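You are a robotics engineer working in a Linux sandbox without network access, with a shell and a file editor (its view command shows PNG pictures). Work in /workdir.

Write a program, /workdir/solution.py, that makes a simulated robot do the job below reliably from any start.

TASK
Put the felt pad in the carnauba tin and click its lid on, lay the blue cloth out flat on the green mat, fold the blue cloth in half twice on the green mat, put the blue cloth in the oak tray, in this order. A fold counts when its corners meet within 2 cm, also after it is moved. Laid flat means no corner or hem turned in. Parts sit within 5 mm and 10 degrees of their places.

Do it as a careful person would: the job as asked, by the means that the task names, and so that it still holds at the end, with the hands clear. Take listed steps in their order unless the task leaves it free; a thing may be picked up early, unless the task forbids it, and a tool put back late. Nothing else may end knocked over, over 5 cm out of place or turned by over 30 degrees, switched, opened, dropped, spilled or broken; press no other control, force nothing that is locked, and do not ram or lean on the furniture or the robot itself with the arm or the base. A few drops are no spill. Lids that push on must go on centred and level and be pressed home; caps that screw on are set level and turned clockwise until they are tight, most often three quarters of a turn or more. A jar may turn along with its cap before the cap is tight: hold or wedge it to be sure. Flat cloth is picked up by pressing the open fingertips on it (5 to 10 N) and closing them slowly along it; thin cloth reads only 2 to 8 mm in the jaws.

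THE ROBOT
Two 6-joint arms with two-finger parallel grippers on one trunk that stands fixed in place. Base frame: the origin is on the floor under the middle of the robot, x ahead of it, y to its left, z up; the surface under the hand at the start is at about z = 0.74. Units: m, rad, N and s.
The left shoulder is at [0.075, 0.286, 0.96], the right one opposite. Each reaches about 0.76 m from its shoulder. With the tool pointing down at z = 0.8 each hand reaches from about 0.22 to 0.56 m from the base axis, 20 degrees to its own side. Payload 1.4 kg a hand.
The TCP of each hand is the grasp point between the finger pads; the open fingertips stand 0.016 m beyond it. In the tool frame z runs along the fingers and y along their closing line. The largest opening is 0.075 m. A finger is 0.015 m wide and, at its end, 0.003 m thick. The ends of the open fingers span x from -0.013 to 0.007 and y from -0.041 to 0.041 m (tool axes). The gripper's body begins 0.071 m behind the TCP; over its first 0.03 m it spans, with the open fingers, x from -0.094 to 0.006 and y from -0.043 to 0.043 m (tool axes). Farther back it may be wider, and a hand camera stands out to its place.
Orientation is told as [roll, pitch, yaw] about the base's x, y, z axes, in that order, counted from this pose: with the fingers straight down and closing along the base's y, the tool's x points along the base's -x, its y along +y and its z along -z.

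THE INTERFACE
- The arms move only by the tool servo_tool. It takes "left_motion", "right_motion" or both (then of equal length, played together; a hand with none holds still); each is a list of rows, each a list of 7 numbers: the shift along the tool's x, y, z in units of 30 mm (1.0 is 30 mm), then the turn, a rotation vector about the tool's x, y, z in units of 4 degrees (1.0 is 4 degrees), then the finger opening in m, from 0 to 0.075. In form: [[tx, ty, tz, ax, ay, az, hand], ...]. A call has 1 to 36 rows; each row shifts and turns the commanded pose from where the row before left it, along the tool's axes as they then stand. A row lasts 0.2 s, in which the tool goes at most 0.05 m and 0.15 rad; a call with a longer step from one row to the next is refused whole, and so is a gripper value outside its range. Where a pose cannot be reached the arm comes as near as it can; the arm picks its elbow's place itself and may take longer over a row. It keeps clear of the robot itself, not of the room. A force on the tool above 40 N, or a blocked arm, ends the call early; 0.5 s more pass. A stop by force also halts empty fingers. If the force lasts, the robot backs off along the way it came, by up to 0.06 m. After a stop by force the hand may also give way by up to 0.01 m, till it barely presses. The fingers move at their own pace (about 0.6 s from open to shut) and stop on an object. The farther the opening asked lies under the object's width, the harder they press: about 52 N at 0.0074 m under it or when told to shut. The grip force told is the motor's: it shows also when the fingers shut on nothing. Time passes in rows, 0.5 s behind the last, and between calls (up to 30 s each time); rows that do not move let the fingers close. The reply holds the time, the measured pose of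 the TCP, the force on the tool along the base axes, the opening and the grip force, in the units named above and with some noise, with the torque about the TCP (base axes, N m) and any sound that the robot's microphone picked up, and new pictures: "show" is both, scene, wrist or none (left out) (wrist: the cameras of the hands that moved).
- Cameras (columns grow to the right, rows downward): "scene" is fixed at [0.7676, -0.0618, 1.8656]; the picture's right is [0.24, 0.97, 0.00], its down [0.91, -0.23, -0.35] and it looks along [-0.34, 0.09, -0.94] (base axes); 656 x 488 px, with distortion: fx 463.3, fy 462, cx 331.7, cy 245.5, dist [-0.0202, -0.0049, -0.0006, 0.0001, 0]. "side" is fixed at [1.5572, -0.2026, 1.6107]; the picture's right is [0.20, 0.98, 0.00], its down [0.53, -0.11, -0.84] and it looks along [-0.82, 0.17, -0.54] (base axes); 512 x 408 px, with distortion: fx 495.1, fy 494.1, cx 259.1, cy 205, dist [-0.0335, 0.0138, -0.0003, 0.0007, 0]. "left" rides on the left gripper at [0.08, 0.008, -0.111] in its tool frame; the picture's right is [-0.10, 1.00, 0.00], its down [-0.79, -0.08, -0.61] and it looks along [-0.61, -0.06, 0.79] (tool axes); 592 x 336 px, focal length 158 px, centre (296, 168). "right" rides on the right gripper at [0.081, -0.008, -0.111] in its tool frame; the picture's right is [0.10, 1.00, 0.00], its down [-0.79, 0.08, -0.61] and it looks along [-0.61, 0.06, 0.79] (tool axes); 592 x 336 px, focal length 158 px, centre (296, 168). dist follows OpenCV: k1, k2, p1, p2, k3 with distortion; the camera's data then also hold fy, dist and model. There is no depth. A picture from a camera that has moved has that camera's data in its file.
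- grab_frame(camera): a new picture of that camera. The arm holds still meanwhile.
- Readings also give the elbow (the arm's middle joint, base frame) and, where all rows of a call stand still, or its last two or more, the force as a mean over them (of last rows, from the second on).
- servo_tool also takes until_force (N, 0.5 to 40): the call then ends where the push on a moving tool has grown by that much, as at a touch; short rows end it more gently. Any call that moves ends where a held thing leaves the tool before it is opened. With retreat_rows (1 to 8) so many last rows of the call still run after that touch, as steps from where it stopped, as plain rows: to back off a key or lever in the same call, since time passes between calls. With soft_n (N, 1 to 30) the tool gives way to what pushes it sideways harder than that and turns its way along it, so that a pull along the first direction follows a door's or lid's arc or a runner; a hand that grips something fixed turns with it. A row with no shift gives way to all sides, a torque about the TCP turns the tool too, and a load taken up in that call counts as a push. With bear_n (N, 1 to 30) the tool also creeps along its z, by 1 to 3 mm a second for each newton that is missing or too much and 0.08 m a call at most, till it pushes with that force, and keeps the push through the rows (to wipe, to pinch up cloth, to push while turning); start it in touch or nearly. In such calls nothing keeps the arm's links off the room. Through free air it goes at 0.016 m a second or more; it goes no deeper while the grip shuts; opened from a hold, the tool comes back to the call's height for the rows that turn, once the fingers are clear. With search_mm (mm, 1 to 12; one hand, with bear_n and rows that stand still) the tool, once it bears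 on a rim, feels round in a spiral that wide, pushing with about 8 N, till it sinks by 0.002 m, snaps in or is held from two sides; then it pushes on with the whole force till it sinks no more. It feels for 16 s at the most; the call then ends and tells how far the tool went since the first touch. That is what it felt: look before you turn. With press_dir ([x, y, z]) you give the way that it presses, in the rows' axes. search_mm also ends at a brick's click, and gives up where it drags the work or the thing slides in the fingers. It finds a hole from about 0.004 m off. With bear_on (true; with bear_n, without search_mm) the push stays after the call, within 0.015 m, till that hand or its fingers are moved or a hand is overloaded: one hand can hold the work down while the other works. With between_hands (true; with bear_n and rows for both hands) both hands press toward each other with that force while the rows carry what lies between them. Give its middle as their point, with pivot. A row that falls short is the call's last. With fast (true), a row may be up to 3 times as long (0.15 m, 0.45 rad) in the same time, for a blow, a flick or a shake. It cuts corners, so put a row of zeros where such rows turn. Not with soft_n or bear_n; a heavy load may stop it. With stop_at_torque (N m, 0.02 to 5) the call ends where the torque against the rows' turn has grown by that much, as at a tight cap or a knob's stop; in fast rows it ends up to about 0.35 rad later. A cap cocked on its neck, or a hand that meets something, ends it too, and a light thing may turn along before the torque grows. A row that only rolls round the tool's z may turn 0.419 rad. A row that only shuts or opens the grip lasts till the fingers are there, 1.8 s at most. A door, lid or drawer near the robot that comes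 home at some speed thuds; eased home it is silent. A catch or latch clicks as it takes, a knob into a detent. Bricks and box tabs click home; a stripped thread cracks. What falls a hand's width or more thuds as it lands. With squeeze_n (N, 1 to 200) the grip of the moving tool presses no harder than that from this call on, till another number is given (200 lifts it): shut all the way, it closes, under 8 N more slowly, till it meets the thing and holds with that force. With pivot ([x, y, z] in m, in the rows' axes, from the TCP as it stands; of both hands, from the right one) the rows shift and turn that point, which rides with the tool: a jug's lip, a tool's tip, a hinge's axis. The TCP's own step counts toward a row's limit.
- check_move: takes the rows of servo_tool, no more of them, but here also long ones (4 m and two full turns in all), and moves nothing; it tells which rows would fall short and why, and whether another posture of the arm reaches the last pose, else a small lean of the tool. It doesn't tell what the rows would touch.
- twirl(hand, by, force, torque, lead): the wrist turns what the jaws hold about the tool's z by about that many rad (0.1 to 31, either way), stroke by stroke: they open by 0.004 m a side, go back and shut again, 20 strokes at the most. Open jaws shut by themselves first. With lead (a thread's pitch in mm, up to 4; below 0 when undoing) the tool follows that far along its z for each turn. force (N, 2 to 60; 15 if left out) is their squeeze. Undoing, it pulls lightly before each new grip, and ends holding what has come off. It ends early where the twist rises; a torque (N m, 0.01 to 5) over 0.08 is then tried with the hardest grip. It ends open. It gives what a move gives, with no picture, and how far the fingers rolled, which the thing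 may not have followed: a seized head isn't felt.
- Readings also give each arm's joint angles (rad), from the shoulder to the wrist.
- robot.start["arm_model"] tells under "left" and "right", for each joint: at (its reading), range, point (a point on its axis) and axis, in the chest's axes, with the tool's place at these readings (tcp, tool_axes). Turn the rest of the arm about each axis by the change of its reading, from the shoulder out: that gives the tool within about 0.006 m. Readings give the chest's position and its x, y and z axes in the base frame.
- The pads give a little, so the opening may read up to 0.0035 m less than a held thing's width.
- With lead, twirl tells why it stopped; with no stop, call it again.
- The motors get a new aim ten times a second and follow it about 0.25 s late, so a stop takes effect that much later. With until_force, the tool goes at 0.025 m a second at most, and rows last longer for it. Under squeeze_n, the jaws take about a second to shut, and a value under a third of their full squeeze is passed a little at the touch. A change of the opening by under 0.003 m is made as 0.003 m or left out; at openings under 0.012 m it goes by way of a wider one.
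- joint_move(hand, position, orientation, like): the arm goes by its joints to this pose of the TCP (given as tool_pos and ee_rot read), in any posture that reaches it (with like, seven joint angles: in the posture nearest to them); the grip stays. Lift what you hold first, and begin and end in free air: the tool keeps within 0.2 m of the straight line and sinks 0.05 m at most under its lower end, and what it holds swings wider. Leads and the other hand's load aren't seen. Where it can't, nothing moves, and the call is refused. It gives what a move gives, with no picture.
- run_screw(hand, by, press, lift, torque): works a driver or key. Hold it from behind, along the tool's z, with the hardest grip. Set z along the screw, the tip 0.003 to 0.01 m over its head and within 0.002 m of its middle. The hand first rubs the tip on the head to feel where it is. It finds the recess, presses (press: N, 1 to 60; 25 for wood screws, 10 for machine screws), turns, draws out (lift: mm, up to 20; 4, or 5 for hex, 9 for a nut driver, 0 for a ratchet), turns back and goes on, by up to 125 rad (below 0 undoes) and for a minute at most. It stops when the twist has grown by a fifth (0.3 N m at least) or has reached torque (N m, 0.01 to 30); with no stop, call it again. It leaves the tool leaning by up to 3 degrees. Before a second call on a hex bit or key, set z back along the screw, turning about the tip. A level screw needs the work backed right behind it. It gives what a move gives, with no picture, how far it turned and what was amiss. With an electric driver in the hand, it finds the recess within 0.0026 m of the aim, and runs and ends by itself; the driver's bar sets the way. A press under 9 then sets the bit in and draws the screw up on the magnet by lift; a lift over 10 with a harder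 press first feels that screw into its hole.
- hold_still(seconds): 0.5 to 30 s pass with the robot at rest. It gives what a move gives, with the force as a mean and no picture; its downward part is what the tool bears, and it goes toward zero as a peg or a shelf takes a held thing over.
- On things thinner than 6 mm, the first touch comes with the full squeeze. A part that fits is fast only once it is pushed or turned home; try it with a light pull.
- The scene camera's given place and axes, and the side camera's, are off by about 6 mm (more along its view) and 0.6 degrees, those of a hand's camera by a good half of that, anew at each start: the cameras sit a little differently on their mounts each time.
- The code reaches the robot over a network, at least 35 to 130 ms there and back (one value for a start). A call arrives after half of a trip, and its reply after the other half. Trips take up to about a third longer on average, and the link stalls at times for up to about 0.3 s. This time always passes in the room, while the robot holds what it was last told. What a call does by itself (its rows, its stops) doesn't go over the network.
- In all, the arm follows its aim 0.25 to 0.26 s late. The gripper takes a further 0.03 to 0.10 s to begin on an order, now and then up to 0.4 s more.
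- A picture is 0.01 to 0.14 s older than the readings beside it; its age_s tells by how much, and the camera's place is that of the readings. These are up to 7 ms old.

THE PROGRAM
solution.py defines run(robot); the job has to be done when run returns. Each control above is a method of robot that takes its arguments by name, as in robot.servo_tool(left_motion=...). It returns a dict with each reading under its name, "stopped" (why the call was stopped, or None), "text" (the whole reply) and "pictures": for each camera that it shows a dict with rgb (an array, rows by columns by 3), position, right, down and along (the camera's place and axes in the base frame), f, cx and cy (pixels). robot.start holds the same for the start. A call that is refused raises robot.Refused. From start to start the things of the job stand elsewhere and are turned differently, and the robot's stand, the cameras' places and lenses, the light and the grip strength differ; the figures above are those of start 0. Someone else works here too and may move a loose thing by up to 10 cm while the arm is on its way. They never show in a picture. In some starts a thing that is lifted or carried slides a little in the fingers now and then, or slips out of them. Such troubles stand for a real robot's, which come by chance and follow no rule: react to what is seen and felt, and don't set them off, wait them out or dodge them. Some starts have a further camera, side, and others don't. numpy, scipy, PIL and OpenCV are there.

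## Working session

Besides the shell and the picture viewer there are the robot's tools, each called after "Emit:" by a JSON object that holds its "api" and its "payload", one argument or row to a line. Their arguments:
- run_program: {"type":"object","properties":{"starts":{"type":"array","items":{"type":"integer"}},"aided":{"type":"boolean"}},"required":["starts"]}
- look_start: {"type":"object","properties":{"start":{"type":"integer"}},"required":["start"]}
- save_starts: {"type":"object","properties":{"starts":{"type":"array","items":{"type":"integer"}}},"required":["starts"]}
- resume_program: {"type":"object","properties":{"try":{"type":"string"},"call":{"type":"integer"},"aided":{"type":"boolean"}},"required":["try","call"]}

Start 0 reads:
time_s: 0.0
left_tool_pos: [0.265, 0.0642, 0.9736]
left_ee_rot: [-0.005, 0.0, -0.004]
left_wrist_force: [0.1, 0.0, -0.8]
left_ft_torque: [0.02, -0.04, 0.0]
left_gripper_width: 0.075
left_grasp_force: 0.1
left_joint angles: [0.756, 0.269, 0.0, 1.545, 1.325, 1.567, 0.754]
left_elbow: [0.126, 0.238, 1.2148]
right_tool_pos: [0.3, -0.1456, 0.973]
right_ee_rot: [0.003, 0.002, 0.002]
right_wrist_force: [-0.1, -0.3, 0.2]
right_ft_torque: [0.0, 0.01, -0.01]
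right_gripper_width: 0.075
right_grasp_force: 0.1
right_joint angles: [0.497, 0.194, 0.0, 1.639, 1.307, 1.567, 0.496]
right_elbow: [0.122, -0.2659, 1.2189]
chest position: [-0.0001, -0.0, 0.96]
chest axes: [[1.0, -0.0004, 0.0], [0.0004, 1.0, 0.0], [0.0, 0.0, 1.0]]
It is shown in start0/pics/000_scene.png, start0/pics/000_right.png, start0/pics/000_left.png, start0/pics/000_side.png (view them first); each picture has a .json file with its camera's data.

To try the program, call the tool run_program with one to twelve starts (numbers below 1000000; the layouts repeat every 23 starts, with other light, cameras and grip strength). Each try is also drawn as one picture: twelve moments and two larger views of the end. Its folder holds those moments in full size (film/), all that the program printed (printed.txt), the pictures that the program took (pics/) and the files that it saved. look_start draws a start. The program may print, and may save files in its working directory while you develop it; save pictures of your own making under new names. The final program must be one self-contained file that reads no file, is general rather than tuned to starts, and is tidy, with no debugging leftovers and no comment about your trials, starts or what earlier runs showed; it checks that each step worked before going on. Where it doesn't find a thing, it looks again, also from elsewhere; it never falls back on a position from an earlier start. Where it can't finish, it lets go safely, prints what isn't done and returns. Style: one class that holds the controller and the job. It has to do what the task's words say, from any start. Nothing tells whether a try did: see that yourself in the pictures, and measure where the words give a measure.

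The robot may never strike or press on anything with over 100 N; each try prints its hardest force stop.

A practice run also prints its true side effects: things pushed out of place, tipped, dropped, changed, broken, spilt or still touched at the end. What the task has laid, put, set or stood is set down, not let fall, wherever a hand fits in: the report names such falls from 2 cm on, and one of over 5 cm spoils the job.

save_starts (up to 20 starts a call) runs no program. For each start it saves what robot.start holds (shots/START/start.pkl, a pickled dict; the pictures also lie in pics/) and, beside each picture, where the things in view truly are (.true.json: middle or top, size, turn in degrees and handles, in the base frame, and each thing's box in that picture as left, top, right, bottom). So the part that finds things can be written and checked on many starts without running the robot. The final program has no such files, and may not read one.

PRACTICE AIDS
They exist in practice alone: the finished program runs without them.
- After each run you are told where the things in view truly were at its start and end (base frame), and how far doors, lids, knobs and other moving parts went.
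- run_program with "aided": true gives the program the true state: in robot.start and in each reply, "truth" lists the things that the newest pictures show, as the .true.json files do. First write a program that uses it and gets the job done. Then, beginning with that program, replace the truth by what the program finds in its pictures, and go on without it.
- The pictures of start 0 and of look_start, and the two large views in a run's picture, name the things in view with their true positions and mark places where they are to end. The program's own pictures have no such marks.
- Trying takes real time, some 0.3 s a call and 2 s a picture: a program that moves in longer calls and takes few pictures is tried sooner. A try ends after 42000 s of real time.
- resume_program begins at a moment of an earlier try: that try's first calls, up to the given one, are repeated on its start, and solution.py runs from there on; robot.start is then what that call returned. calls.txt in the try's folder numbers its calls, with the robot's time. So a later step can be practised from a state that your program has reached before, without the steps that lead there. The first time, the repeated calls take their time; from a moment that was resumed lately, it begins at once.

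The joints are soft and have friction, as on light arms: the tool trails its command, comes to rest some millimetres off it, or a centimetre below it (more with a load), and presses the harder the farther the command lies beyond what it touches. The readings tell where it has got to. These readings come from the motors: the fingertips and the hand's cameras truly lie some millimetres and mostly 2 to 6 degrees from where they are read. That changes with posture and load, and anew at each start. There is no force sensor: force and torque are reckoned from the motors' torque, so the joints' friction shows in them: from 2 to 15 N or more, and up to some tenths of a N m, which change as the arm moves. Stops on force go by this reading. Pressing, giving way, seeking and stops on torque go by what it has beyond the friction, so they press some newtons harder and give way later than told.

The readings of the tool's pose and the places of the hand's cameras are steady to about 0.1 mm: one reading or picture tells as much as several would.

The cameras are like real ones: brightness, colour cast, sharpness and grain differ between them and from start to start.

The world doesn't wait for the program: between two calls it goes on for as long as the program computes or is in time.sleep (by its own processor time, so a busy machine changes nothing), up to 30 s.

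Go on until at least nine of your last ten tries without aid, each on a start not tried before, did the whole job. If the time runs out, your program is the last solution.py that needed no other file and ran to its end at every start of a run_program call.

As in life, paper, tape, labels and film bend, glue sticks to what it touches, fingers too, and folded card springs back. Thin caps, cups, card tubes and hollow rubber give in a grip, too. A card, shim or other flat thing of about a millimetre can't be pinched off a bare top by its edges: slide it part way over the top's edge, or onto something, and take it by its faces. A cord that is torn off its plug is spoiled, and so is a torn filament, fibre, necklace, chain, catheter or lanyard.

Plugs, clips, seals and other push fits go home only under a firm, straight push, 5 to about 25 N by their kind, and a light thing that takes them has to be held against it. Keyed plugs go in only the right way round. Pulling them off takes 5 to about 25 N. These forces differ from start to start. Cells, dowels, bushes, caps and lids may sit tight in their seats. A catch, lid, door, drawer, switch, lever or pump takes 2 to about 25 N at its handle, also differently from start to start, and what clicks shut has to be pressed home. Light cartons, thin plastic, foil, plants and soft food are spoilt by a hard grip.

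```bash
cd /workdir; ls -laR . | head -50; for f in start0/pics/*.json; do echo $f; cat $f; echo; done; nproc; free -g; python3 -V; pip list 2>/dev/null
```

```text
.:
total 16
drwxr-xr-x  4 agent agent 4096 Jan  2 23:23 .
drwxr-xr-x 22 root  root  4096 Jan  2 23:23 ..
drwxr-xr-x  2 agent agent 4096 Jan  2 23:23 pics
drwxr-xr-x  3 agent agent 4096 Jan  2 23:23 start0

./pics:
total 8
drwxr-xr-x 2 agent agent 4096 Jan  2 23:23 .
drwxr-xr-x 4 agent agent 4096 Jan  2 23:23 ..

./start0:
total 12
drwxr-xr-x 3 agent agent 4096 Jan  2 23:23 .
drwxr-xr-x 4 agent agent 4096 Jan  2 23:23 ..
drwxr-xr-x 2 agent agent 4096 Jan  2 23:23 pics

./start0/pics:
total 1244
drwxr-xr-x 2 agent agent   4096 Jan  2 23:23 .
drwxr-xr-x 3 agent agent   4096 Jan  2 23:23 ..
-rw-r--r-- 1 agent agent    200 Jan  1  1970 000_left.json
-rw-r--r-- 1 agent agent 304712 Jan  1  1970 000_left.png
-rw-r--r-- 1 agent agent    197 Jan  1  1970 000_right.json
-rw-r--r-- 1 agent agent 265076 Jan  1  1970 000_right.png
-rw-r--r-- 1 agent agent    278 Jan  1  1970 000_scene.json
-rw-r--r-- 1 agent agent 372020 Jan  1  1970 000_scene.png
-rw-r--r-- 1 agent agent    276 Jan  1  1970 000_side.json
-rw-r--r-- 1 agent agent 302043 Jan  1  1970 000_side.png
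start0/pics/000_left.json
{"position": [0.1853, 0.0722, 1.0844], "right": [0.1007, 0.9949, -0.0053], "down": [0.7872, -0.0764, 0.6121], "along": [0.6085, -0.0658, -0.7908], "f": 157.7, "cx": 296.0, "cy": 168.0, "age_s": 0.043}
start0/pics/000_right.json
{"position": [0.2191, -0.1541, 1.0849], "right": [-0.0997, 0.995, 0.0039], "down": [0.7875, 0.0765, 0.6116], "along": [0.6082, 0.064, -0.7911], "f": 157.7, "cx": 296.0, "cy": 168.0, "age_s": 0.048}
start0/pics/000_scene.json
{"position": [0.7676, -0.0618, 1.8656], "right": [0.2422, 0.9702, 0.0], "down": [0.9075, -0.2265, -0.3536], "along": [-0.3431, 0.0856, -0.9354], "f": 463.3, "cx": 331.7, "cy": 245.5, "fy": 462.0, "dist": [-0.0202, -0.0049, -0.0006, 0.0001, 0], "model": "radial", "age_s": 0.066}
start0/pics/000_side.json
{"position": [1.5572, -0.2026, 1.6107], "right": [0.1986, 0.9801, 0.0], "down": [0.5333, -0.1081, -0.839], "along": [-0.8223, 0.1666, -0.5441], "f": 495.1, "cx": 259.1, "cy": 205.0, "fy": 494.1, "dist": [-0.0335, 0.0138, -0.0003, 0.0007, 0], "model": "radial", "age_s": 0.093}
2
               total        used        free      shared  buff/cache   available
Mem:               3           0           3           0           0           3
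Swap:              0           0           0
Python 3.13.15
```

View /workdir/start0/pics/000_scene.png

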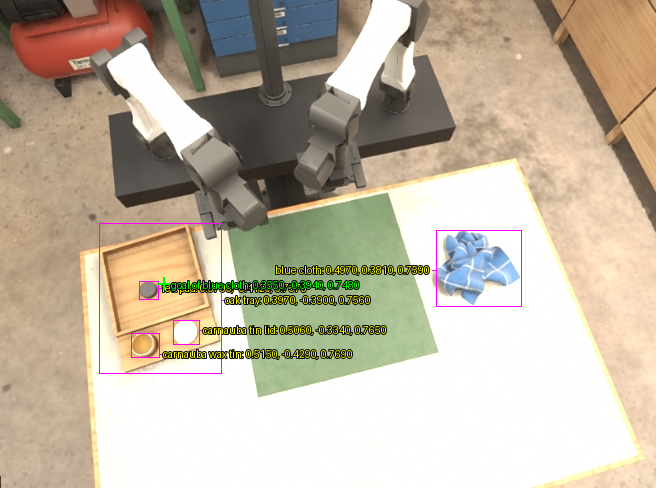

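View /workdir/start0/pics/000_side.png

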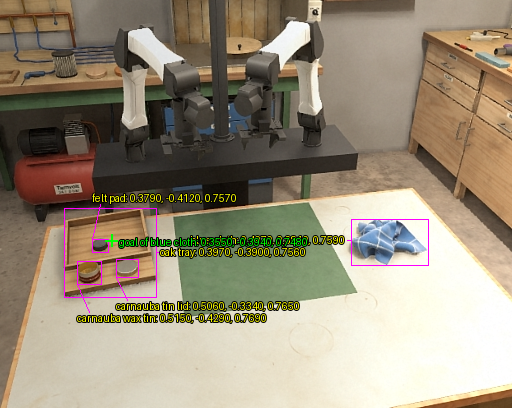

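View /workdir/start0/pics/000_left.png

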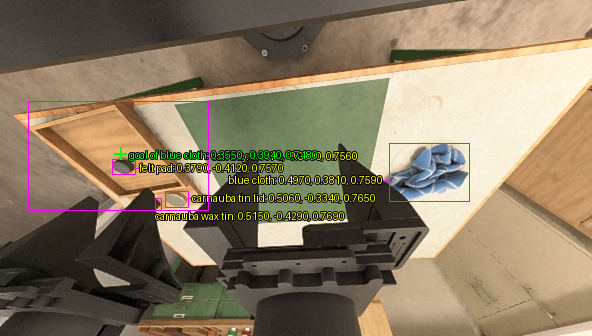

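View /workdir/start0/pics/000_right.png

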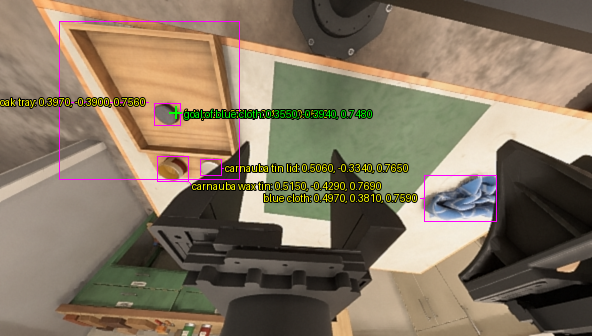

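Emit:
{"api": "save_starts", "payload": {
  "starts": [0,1,2,3,4,5,6,7,8,9,10,11,12,13,14,15,16,17,18,19]
}}

```text
shots/0: start.pkl, pics/000_scene.true.json, pics/000_right.true.json, pics/000_left.true.json, pics/000_side.true.json
shots/1: start.pkl, pics/000_scene.true.json, pics/000_right.true.json, pics/000_left.true.json, pics/000_side.true.json
shots/2: start.pkl, pics/000_scene.true.json, pics/000_right.true.json, pics/000_left.true.json, pics/000_side.true.json
shots/3: start.pkl, pics/000_scene.true.json, pics/000_right.true.json, pics/000_left.true.json, pics/000_side.true.json
shots/4: start.pkl, pics/000_scene.true.json, pics/000_right.true.json, pics/000_left.true.json, pics/000_side.true.json
shots/5: start.pkl, pics/000_scene.true.json, pics/000_right.true.json, pics/000_left.true.json, pics/000_side.true.json
shots/6: start.pkl, pics/000_scene.true.json, pics/000_right.true.json, pics/000_left.true.json, pics/000_side.true.json
shots/7: start.pkl, pics/000_scene.true.json, pics/000_right.true.json, pics/000_left.true.json, pics/000_side.true.json
shots/8: start.pkl, pics/000_scene.true.json, pics/000_right.true.json, pics/000_left.true.json, pics/000_side.true.json
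shots/9: start.pkl, pics/000_scene.true.json, pics/000_right.true.json, pics/000_left.true.json, pics/000_side.true.json
shots/10: start.pkl, pics/000_scene.true.json, pics/000_right.true.json, pics/000_left.true.json, pics/000_side.true.json
shots/11: start.pkl, pics/000_scene.true.json, pics/000_right.true.json, pics/000_left.true.json, pics/000_side.true.json
shots/12: start.pkl, pics/000_scene.true.json, pics/000_right.true.json, pics/000_left.true.json, pics/000_side.true.json
shots/13: start.pkl, pics/000_scene.true.json, pics/000_right.true.json, pics/000_left.true.json, pics/000_side.true.json
shots/14: start.pkl, pics/000_scene.true.json, pics/000_right.true.json, pics/000_left.true.json, pics/000_side.true.json
shots/15: start.pkl, pics/000_scene.true.json, pics/000_right.true.json, pics/000_left.true.json, pics/000_side.true.json
shots/16: start.pkl, pics/000_scene.true.json, pics/000_right.true.json, pics/000_left.true.json, pics/000_side.true.json
shots/17: start.pkl, pics/000_scene.true.json, pics/000_right.true.json, pics/000_left.true.json, pics/000_side.true.json
shots/18: start.pkl, pics/000_scene.true.json, pics/000_right.true.json, pics/000_left.true.json, pics/000_side.true.json
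shots/19: start.pkl, pics/000_scene.true.json, pics/000_right.true.json, pics/000_left.true.json, pics/000_side.true.json
```

```bash
cd /workdir; ls -R shots | head -40; for f in shots/0/pics/*.true.json; do echo $f; cat $f; echo; done; python3 -c "
import numpy, scipy, cv2, PIL; print(numpy.__version__, scipy.__version__, cv2.__version__, PIL.__version__)"; python3 -c "help('modules')" 2>/dev/null | head -100; which gcc g++ cc clang
```

```text
shots:
0
1
10
11
12
13
14
15
16
17
18
19
2
3
4
5
6
7
8
9

shots/0:
pics
start.pkl

shots/0/pics:
000_left.json
000_left.png
000_left.true.json
000_right.json
000_right.png
000_right.true.json
000_scene.json
000_scene.png
000_scene.true.json
000_side.json
000_side.png
000_side.true.json

shots/0/pics/000_left.true.json
{"time_s": 0.0, "things": [{"name": "felt pad", "centre": [0.379, -0.412, 0.757], "size": [0.041, 0.041, 0.019], "yaw": 95.0, "tilt": 0, "foot_top_z": [0.748, 0.767], "box": [112, 159, 135, 174]}, {"name": "carnauba tin lid", "centre": [0.506, -0.334, 0.765], "size": [0.057, 0.056, 0.013], "yaw": 5.0, "tilt": 0, "foot_top_z": [0.758, 0.771], "box": [165, 191, 188, 207]}, {"name": "blue cloth", "centre": [0.497, 0.381, 0.759], "corners": [[0.491, 0.296, 0.75], [0.602, 0.358, 0.741], [0.563, 0.501, 0.741], [0.417, 0.422, 0.747]], "top_z": 0.804, "own_corners": [[0.464, 0.439, 0.741], [0.408, 0.352, 0.753], [0.602, 0.358, 0.741], [0.563, 0.501, 0.741]], "lies_open": 0.25, "box": [389, 143, 469, 201]}, {"name": "green mat", "top": [0.47, 0.02, 0.74], "size": [0.44, 0.44], "yaw": -90.0}, {"name": "oak tray", "top": [0.355, -0.394, 0.748], "size": [0.208, 0.208], "yaw": 95.0}, {"name": "oak tray", "centre": [0.397, -0.39, 0.756], "size": [0.228, 0.312, 0.032], "yaw": 95.0, "tilt": 0, "foot_top_z": [0.74, 0.772], "box":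 [28, 101, 208, 210]}, {"name": "carnauba wax tin", "centre": [0.515, -0.429, 0.769], "size": [0.052, 0.052, 0.042], "yaw": 95.0, "tilt": 0, "foot_top_z": [0.748, 0.79], "box": [155, 198, 161, 210]}]}
shots/0/pics/000_right.true.json
{"time_s": 0.0, "things": [{"name": "felt pad", "centre": [0.379, -0.412, 0.757], "size": [0.041, 0.041, 0.019], "yaw": 95.0, "tilt": 0, "foot_top_z": [0.748, 0.767], "box": [154, 103, 180, 125]}, {"name": "carnauba tin lid", "centre": [0.506, -0.334, 0.765], "size": [0.057, 0.056, 0.013], "yaw": 5.0, "tilt": 0, "foot_top_z": [0.758, 0.771], "box": [200, 159, 221, 175]}, {"name": "blue cloth", "centre": [0.497, 0.381, 0.759], "corners": [[0.491, 0.296, 0.75], [0.602, 0.358, 0.741], [0.563, 0.501, 0.741], [0.417, 0.422, 0.747]], "top_z": 0.804, "own_corners": [[0.464, 0.439, 0.741], [0.408, 0.352, 0.753], [0.602, 0.358, 0.741], [0.563, 0.501, 0.741]], "lies_open": 0.25, "box": [424, 175, 496, 221]}, {"name": "green mat", "top": [0.47, 0.02, 0.74], "size": [0.44, 0.44], "yaw": -90.0}, {"name": "oak tray", "top": [0.355, -0.394, 0.748], "size": [0.208, 0.208], "yaw": 95.0}, {"name": "oak tray", "centre": [0.397, -0.39, 0.756], "size": [0.228, 0.312, 0.032], "yaw": 95.0, "tilt": 0, "foot_top_z": [0.74, 0.772], "box": [59, 21, 239, 179]}, {"name": "carnauba wax tin", "centre": [0.515, -0.429, 0.769], "size": [0.052, 0.052, 0.042], "yaw": 95.0, "tilt": 0, "foot_top_z": [0.748, 0.79], "box": [157, 156, 188, 181]}]}
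shots/0/pics/000_scene.true.json
{"time_s": 0.0, "things": [{"name": "felt pad", "centre": [0.379, -0.412, 0.757], "size": [0.041, 0.041, 0.019], "yaw": 95.0, "tilt": 0, "foot_top_z": [0.748, 0.767], "box": [139, 281, 158, 299]}, {"name": "carnauba tin lid", "centre": [0.506, -0.334, 0.765], "size": [0.057, 0.056, 0.013], "yaw": 5.0, "tilt": 0, "foot_top_z": [0.758, 0.771], "box": [173, 320, 199, 344]}, {"name": "blue cloth", "centre": [0.497, 0.381, 0.759], "corners": [[0.491, 0.296, 0.75], [0.602, 0.358, 0.741], [0.563, 0.501, 0.741], [0.417, 0.422, 0.747]], "top_z": 0.804, "own_corners": [[0.464, 0.439, 0.741], [0.408, 0.352, 0.753], [0.602, 0.358, 0.741], [0.563, 0.501, 0.741]], "lies_open": 0.25, "box": [436, 230, 521, 306]}, {"name": "green mat", "top": [0.47, 0.02, 0.74], "size": [0.44, 0.44], "yaw": -90.0}, {"name": "oak tray", "top": [0.355, -0.394, 0.748], "size": [0.208, 0.208], "yaw": 95.0}, {"name": "oak tray", "centre": [0.397, -0.39, 0.756], "size": [0.228, 0.312, 0.032], "yaw": 95.0, "tilt": 0, "foot_top_z": [0.74, 0.772], "box": [99, 223, 221, 373]}, {"name": "carnauba wax tin", "centre": [0.515, -0.429, 0.769], "size": [0.052, 0.052, 0.042], "yaw": 95.0, "tilt": 0, "foot_top_z": [0.748, 0.79], "box": [131, 333, 159, 357]}]}
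shots/0/pics/000_side.true.json
{"time_s": 0.0, "things": [{"name": "felt pad", "centre": [0.379, -0.412, 0.757], "size": [0.041, 0.041, 0.019], "yaw": 95.0, "tilt": 0, "foot_top_z": [0.748, 0.767], "box": [92, 239, 108, 252]}, {"name": "carnauba tin lid", "centre": [0.506, -0.334, 0.765], "size": [0.057, 0.056, 0.013], "yaw": 5.0, "tilt": 0, "foot_top_z": [0.758, 0.771], "box": [116, 259, 138, 277]}, {"name": "blue cloth", "centre": [0.497, 0.381, 0.759], "corners": [[0.491, 0.296, 0.75], [0.602, 0.358, 0.741], [0.563, 0.501, 0.741], [0.417, 0.422, 0.747]], "top_z": 0.804, "own_corners": [[0.464, 0.439, 0.741], [0.408, 0.352, 0.753], [0.602, 0.358, 0.741], [0.563, 0.501, 0.741]], "lies_open": 0.25, "box": [351, 219, 428, 265]}, {"name": "green mat", "top": [0.47, 0.02, 0.74], "size": [0.44, 0.44], "yaw": -90.0}, {"name": "oak tray", "top": [0.355, -0.394, 0.748], "size": [0.208, 0.208], "yaw": 95.0}, {"name": "oak tray", "centre": [0.397, -0.39, 0.756], "size": [0.228, 0.312, 0.032], "yaw": 95.0, "tilt": 0, "foot_top_z": [0.74, 0.772], "box": [64, 208, 156, 297]}, {"name": "carnauba wax tin", "centre": [0.515, -0.429, 0.769], "size": [0.052, 0.052, 0.042], "yaw": 95.0, "tilt": 0, "foot_top_z": [0.748, 0.79], "box": [77, 261, 101, 284]}]}
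2.3.5 1.16.1 4.12.0 12.3.0

Please wait a moment while I gather a list of all available modules...

OpenGL              _stat               fcntl               readline
PIL                 _statistics         filecmp             reprlib
__future__          _string             fileinput           resource
__hello__           _strptime           fnmatch             rlcompleter
__phello__          _struct             fractions           robot_link
_abc                _suggestions        fsspec              runpy
_aix_support        _symtable           ftplib              sched
_android_support    _sysconfig          functools           scipy
_apple_support      _sysconfigdata__linux_x86_64-linux-gnu gc                  secrets
_ast                _testbuffer         genericpath         select
_asyncio            _testcapi           getopt              selectors
_bisect             _testclinic         getpass             shelve
_blake2             _testclinic_limited gettext             shlex
_bz2                _testexternalinspection glfw                shutil
_codecs             _testimportmultiple glob                signal
_codecs_cn          _testinternalcapi   graphlib            site
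_codecs_hk          _testlimitedcapi    grp                 smtplib
_codecs_iso2022     _testmultiphase     gzip                socket
_codecs_jp          _testsinglephase    hashlib             socketserver
_codecs_kr          _thread             heapq               sqlite3
_codecs_tw          _threading_local    hmac                sre_compile
_collections        _tokenize           html                sre_constants
_collections_abc    _tracemalloc        http                sre_parse
_colorize           _typing             idlelib             ssl
_compat_pickle      _uuid               imaplib             stat
_compression        _warnings           importlib           statistics
_contextvars        _weakref            importlib_resources string
_csv                _weakrefset         inspect             stringprep
_ctypes             _xxtestfuzz         io                  struct
_ctypes_test        _zoneinfo           ipaddress           subprocess
_curses             abc                 itertools           symtable
_curses_panel       absl                json                sys
_datetime           antigravity         keyword             sysconfig
_dbm                argparse            linecache           syslog
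_decimal            array               locale              tabnanny
_elementtree        ast                 logging             tarfile
_functools          asyncio             lzma                tempfile
_gdbm               atexit              mailbox             termios
_hashlib            base64              marshal             test
_heapq              bdb                 math                textwrap
_imp                binascii            mimetypes           this
_interpchannels     bisect              mmap                threading
_interpqueues       builtins            modulefinder        time
_interpreters       bz2                 mujoco              timeit
_io                 cProfile            multiprocessing     tkinter
_ios_support        calendar            netrc               token
_json               cmath               ntpath              tokenize
_locale             cmd                 nturl2path          tomllib
_lsprof             code                numbers             trace
_lzma               codecs              numpy               traceback
_markupbase         codeop              opcode              tracemalloc
_md5                collections         operator            tty
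_multibytecodec     colorsys            optparse            turtle
_multiprocessing    compileall          os                  turtledemo
_opcode             concurrent          pathlib             types
_opcode_metadata    configparser        pdb                 typing
_operator           contextlib          pickle              typing_extensions
_osx_support        contextvars         pickletools         unicodedata
_pickle             copy                pkgutil             unittest
_posixshmem         copyreg             platform            urllib
_posixsubprocess    csv                 plistlib            uuid
_py_abc             ctypes              poplib              venv
_pydatetime         curses              posix               warnings
_pydecimal          cv2                 posixpath           wave
_pyio               dataclasses         pprint              weakref
_pylong             datetime            profile             webbrowser
_pyrepl             dbm                 pstats              wsgiref
_queue              decimal             pty                 xml
_random             difflib             pwd                 xmlrpc
_sha1               dis                 py_compile          xxlimited
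_sha2               doctest             pyclbr              xxlimited_35
_sha3               email               pydoc               xxsubtype
_signal             encodings           pydoc_data          zipapp
_sitebuiltins       ensurepip           pyexpat             zipfile
_socket             enum                queue               zipimport
_sqlite3            errno               quopri              zipp
_sre                etils               random              zlib
_ssl                faulthandler        re                  zoneinfo

Enter any module name to get more help.  Or, type "modules spam" to search
for modules whose name or summary contain the string "spam".
which: no gcc in (/usr/local/sbin:/usr/local/bin:/usr/sbin:/usr/bin:/sbin:/bin)
which: no g++ in (/usr/local/sbin:/usr/local/bin:/usr/sbin:/usr/bin:/sbin:/bin)
which: no cc in (/usr/local/sbin:/usr/local/bin:/usr/sbin:/usr/bin:/sbin:/bin)
which: no clang in (/usr/local/sbin:/usr/local/bin:/usr/sbin:/usr/bin:/sbin:/bin)
```

Emit:
{"api": "save_starts", "payload": {
  "starts": [20,21,22,23,24,25,26,27,28,29,30,31,32,33,34,35,36,37,38,39]
}}

```text
shots/20: start.pkl, pics/000_scene.true.json, pics/000_right.true.json, pics/000_left.true.json, pics/000_side.true.json
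shots/21: start.pkl, pics/000_scene.true.json, pics/000_right.true.json, pics/000_left.true.json, pics/000_side.true.json
shots/22: start.pkl, pics/000_scene.true.json, pics/000_right.true.json, pics/000_left.true.json, pics/000_side.true.json
shots/23: start.pkl, pics/000_scene.true.json, pics/000_right.true.json, pics/000_left.true.json, pics/000_side.true.json
shots/24: start.pkl, pics/000_scene.true.json, pics/000_right.true.json, pics/000_left.true.json, pics/000_side.true.json
shots/25: start.pkl, pics/000_scene.true.json, pics/000_right.true.json, pics/000_left.true.json, pics/000_side.true.json
shots/26: start.pkl, pics/000_scene.true.json, pics/000_right.true.json, pics/000_left.true.json, pics/000_side.true.json
shots/27: start.pkl, pics/000_scene.true.json, pics/000_right.true.json, pics/000_left.true.json, pics/000_side.true.json
shots/28: start.pkl, pics/000_scene.true.json, pics/000_right.true.json, pics/000_left.true.json, pics/000_side.true.json
shots/29: start.pkl, pics/000_scene.true.json, pics/000_right.true.json, pics/000_left.true.json, pics/000_side.true.json
shots/30: start.pkl, pics/000_scene.true.json, pics/000_right.true.json, pics/000_left.true.json, pics/000_side.true.json
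shots/31: start.pkl, pics/000_scene.true.json, pics/000_right.true.json, pics/000_left.true.json, pics/000_side.true.json
shots/32: start.pkl, pics/000_scene.true.json, pics/000_right.true.json, pics/000_left.true.json, pics/000_side.true.json
shots/33: start.pkl, pics/000_scene.true.json, pics/000_right.true.json, pics/000_left.true.json, pics/000_side.true.json
shots/34: start.pkl, pics/000_scene.true.json, pics/000_right.true.json, pics/000_left.true.json, pics/000_side.true.json
shots/35: start.pkl, pics/000_scene.true.json, pics/000_right.true.json, pics/000_left.true.json, pics/000_side.true.json
shots/36: start.pkl, pics/000_scene.true.json, pics/000_right.true.json, pics/000_left.true.json, pics/000_side.true.json
shots/37: start.pkl, pics/000_scene.true.json, pics/000_right.true.json, pics/000_left.true.json, pics/000_side.true.json
shots/38: start.pkl, pics/000_scene.true.json, pics/000_right.true.json, pics/000_left.true.json, pics/000_side.true.json
shots/39: start.pkl, pics/000_scene.true.json, pics/000_right.true.json, pics/000_left.true.json, pics/000_side.true.json
```

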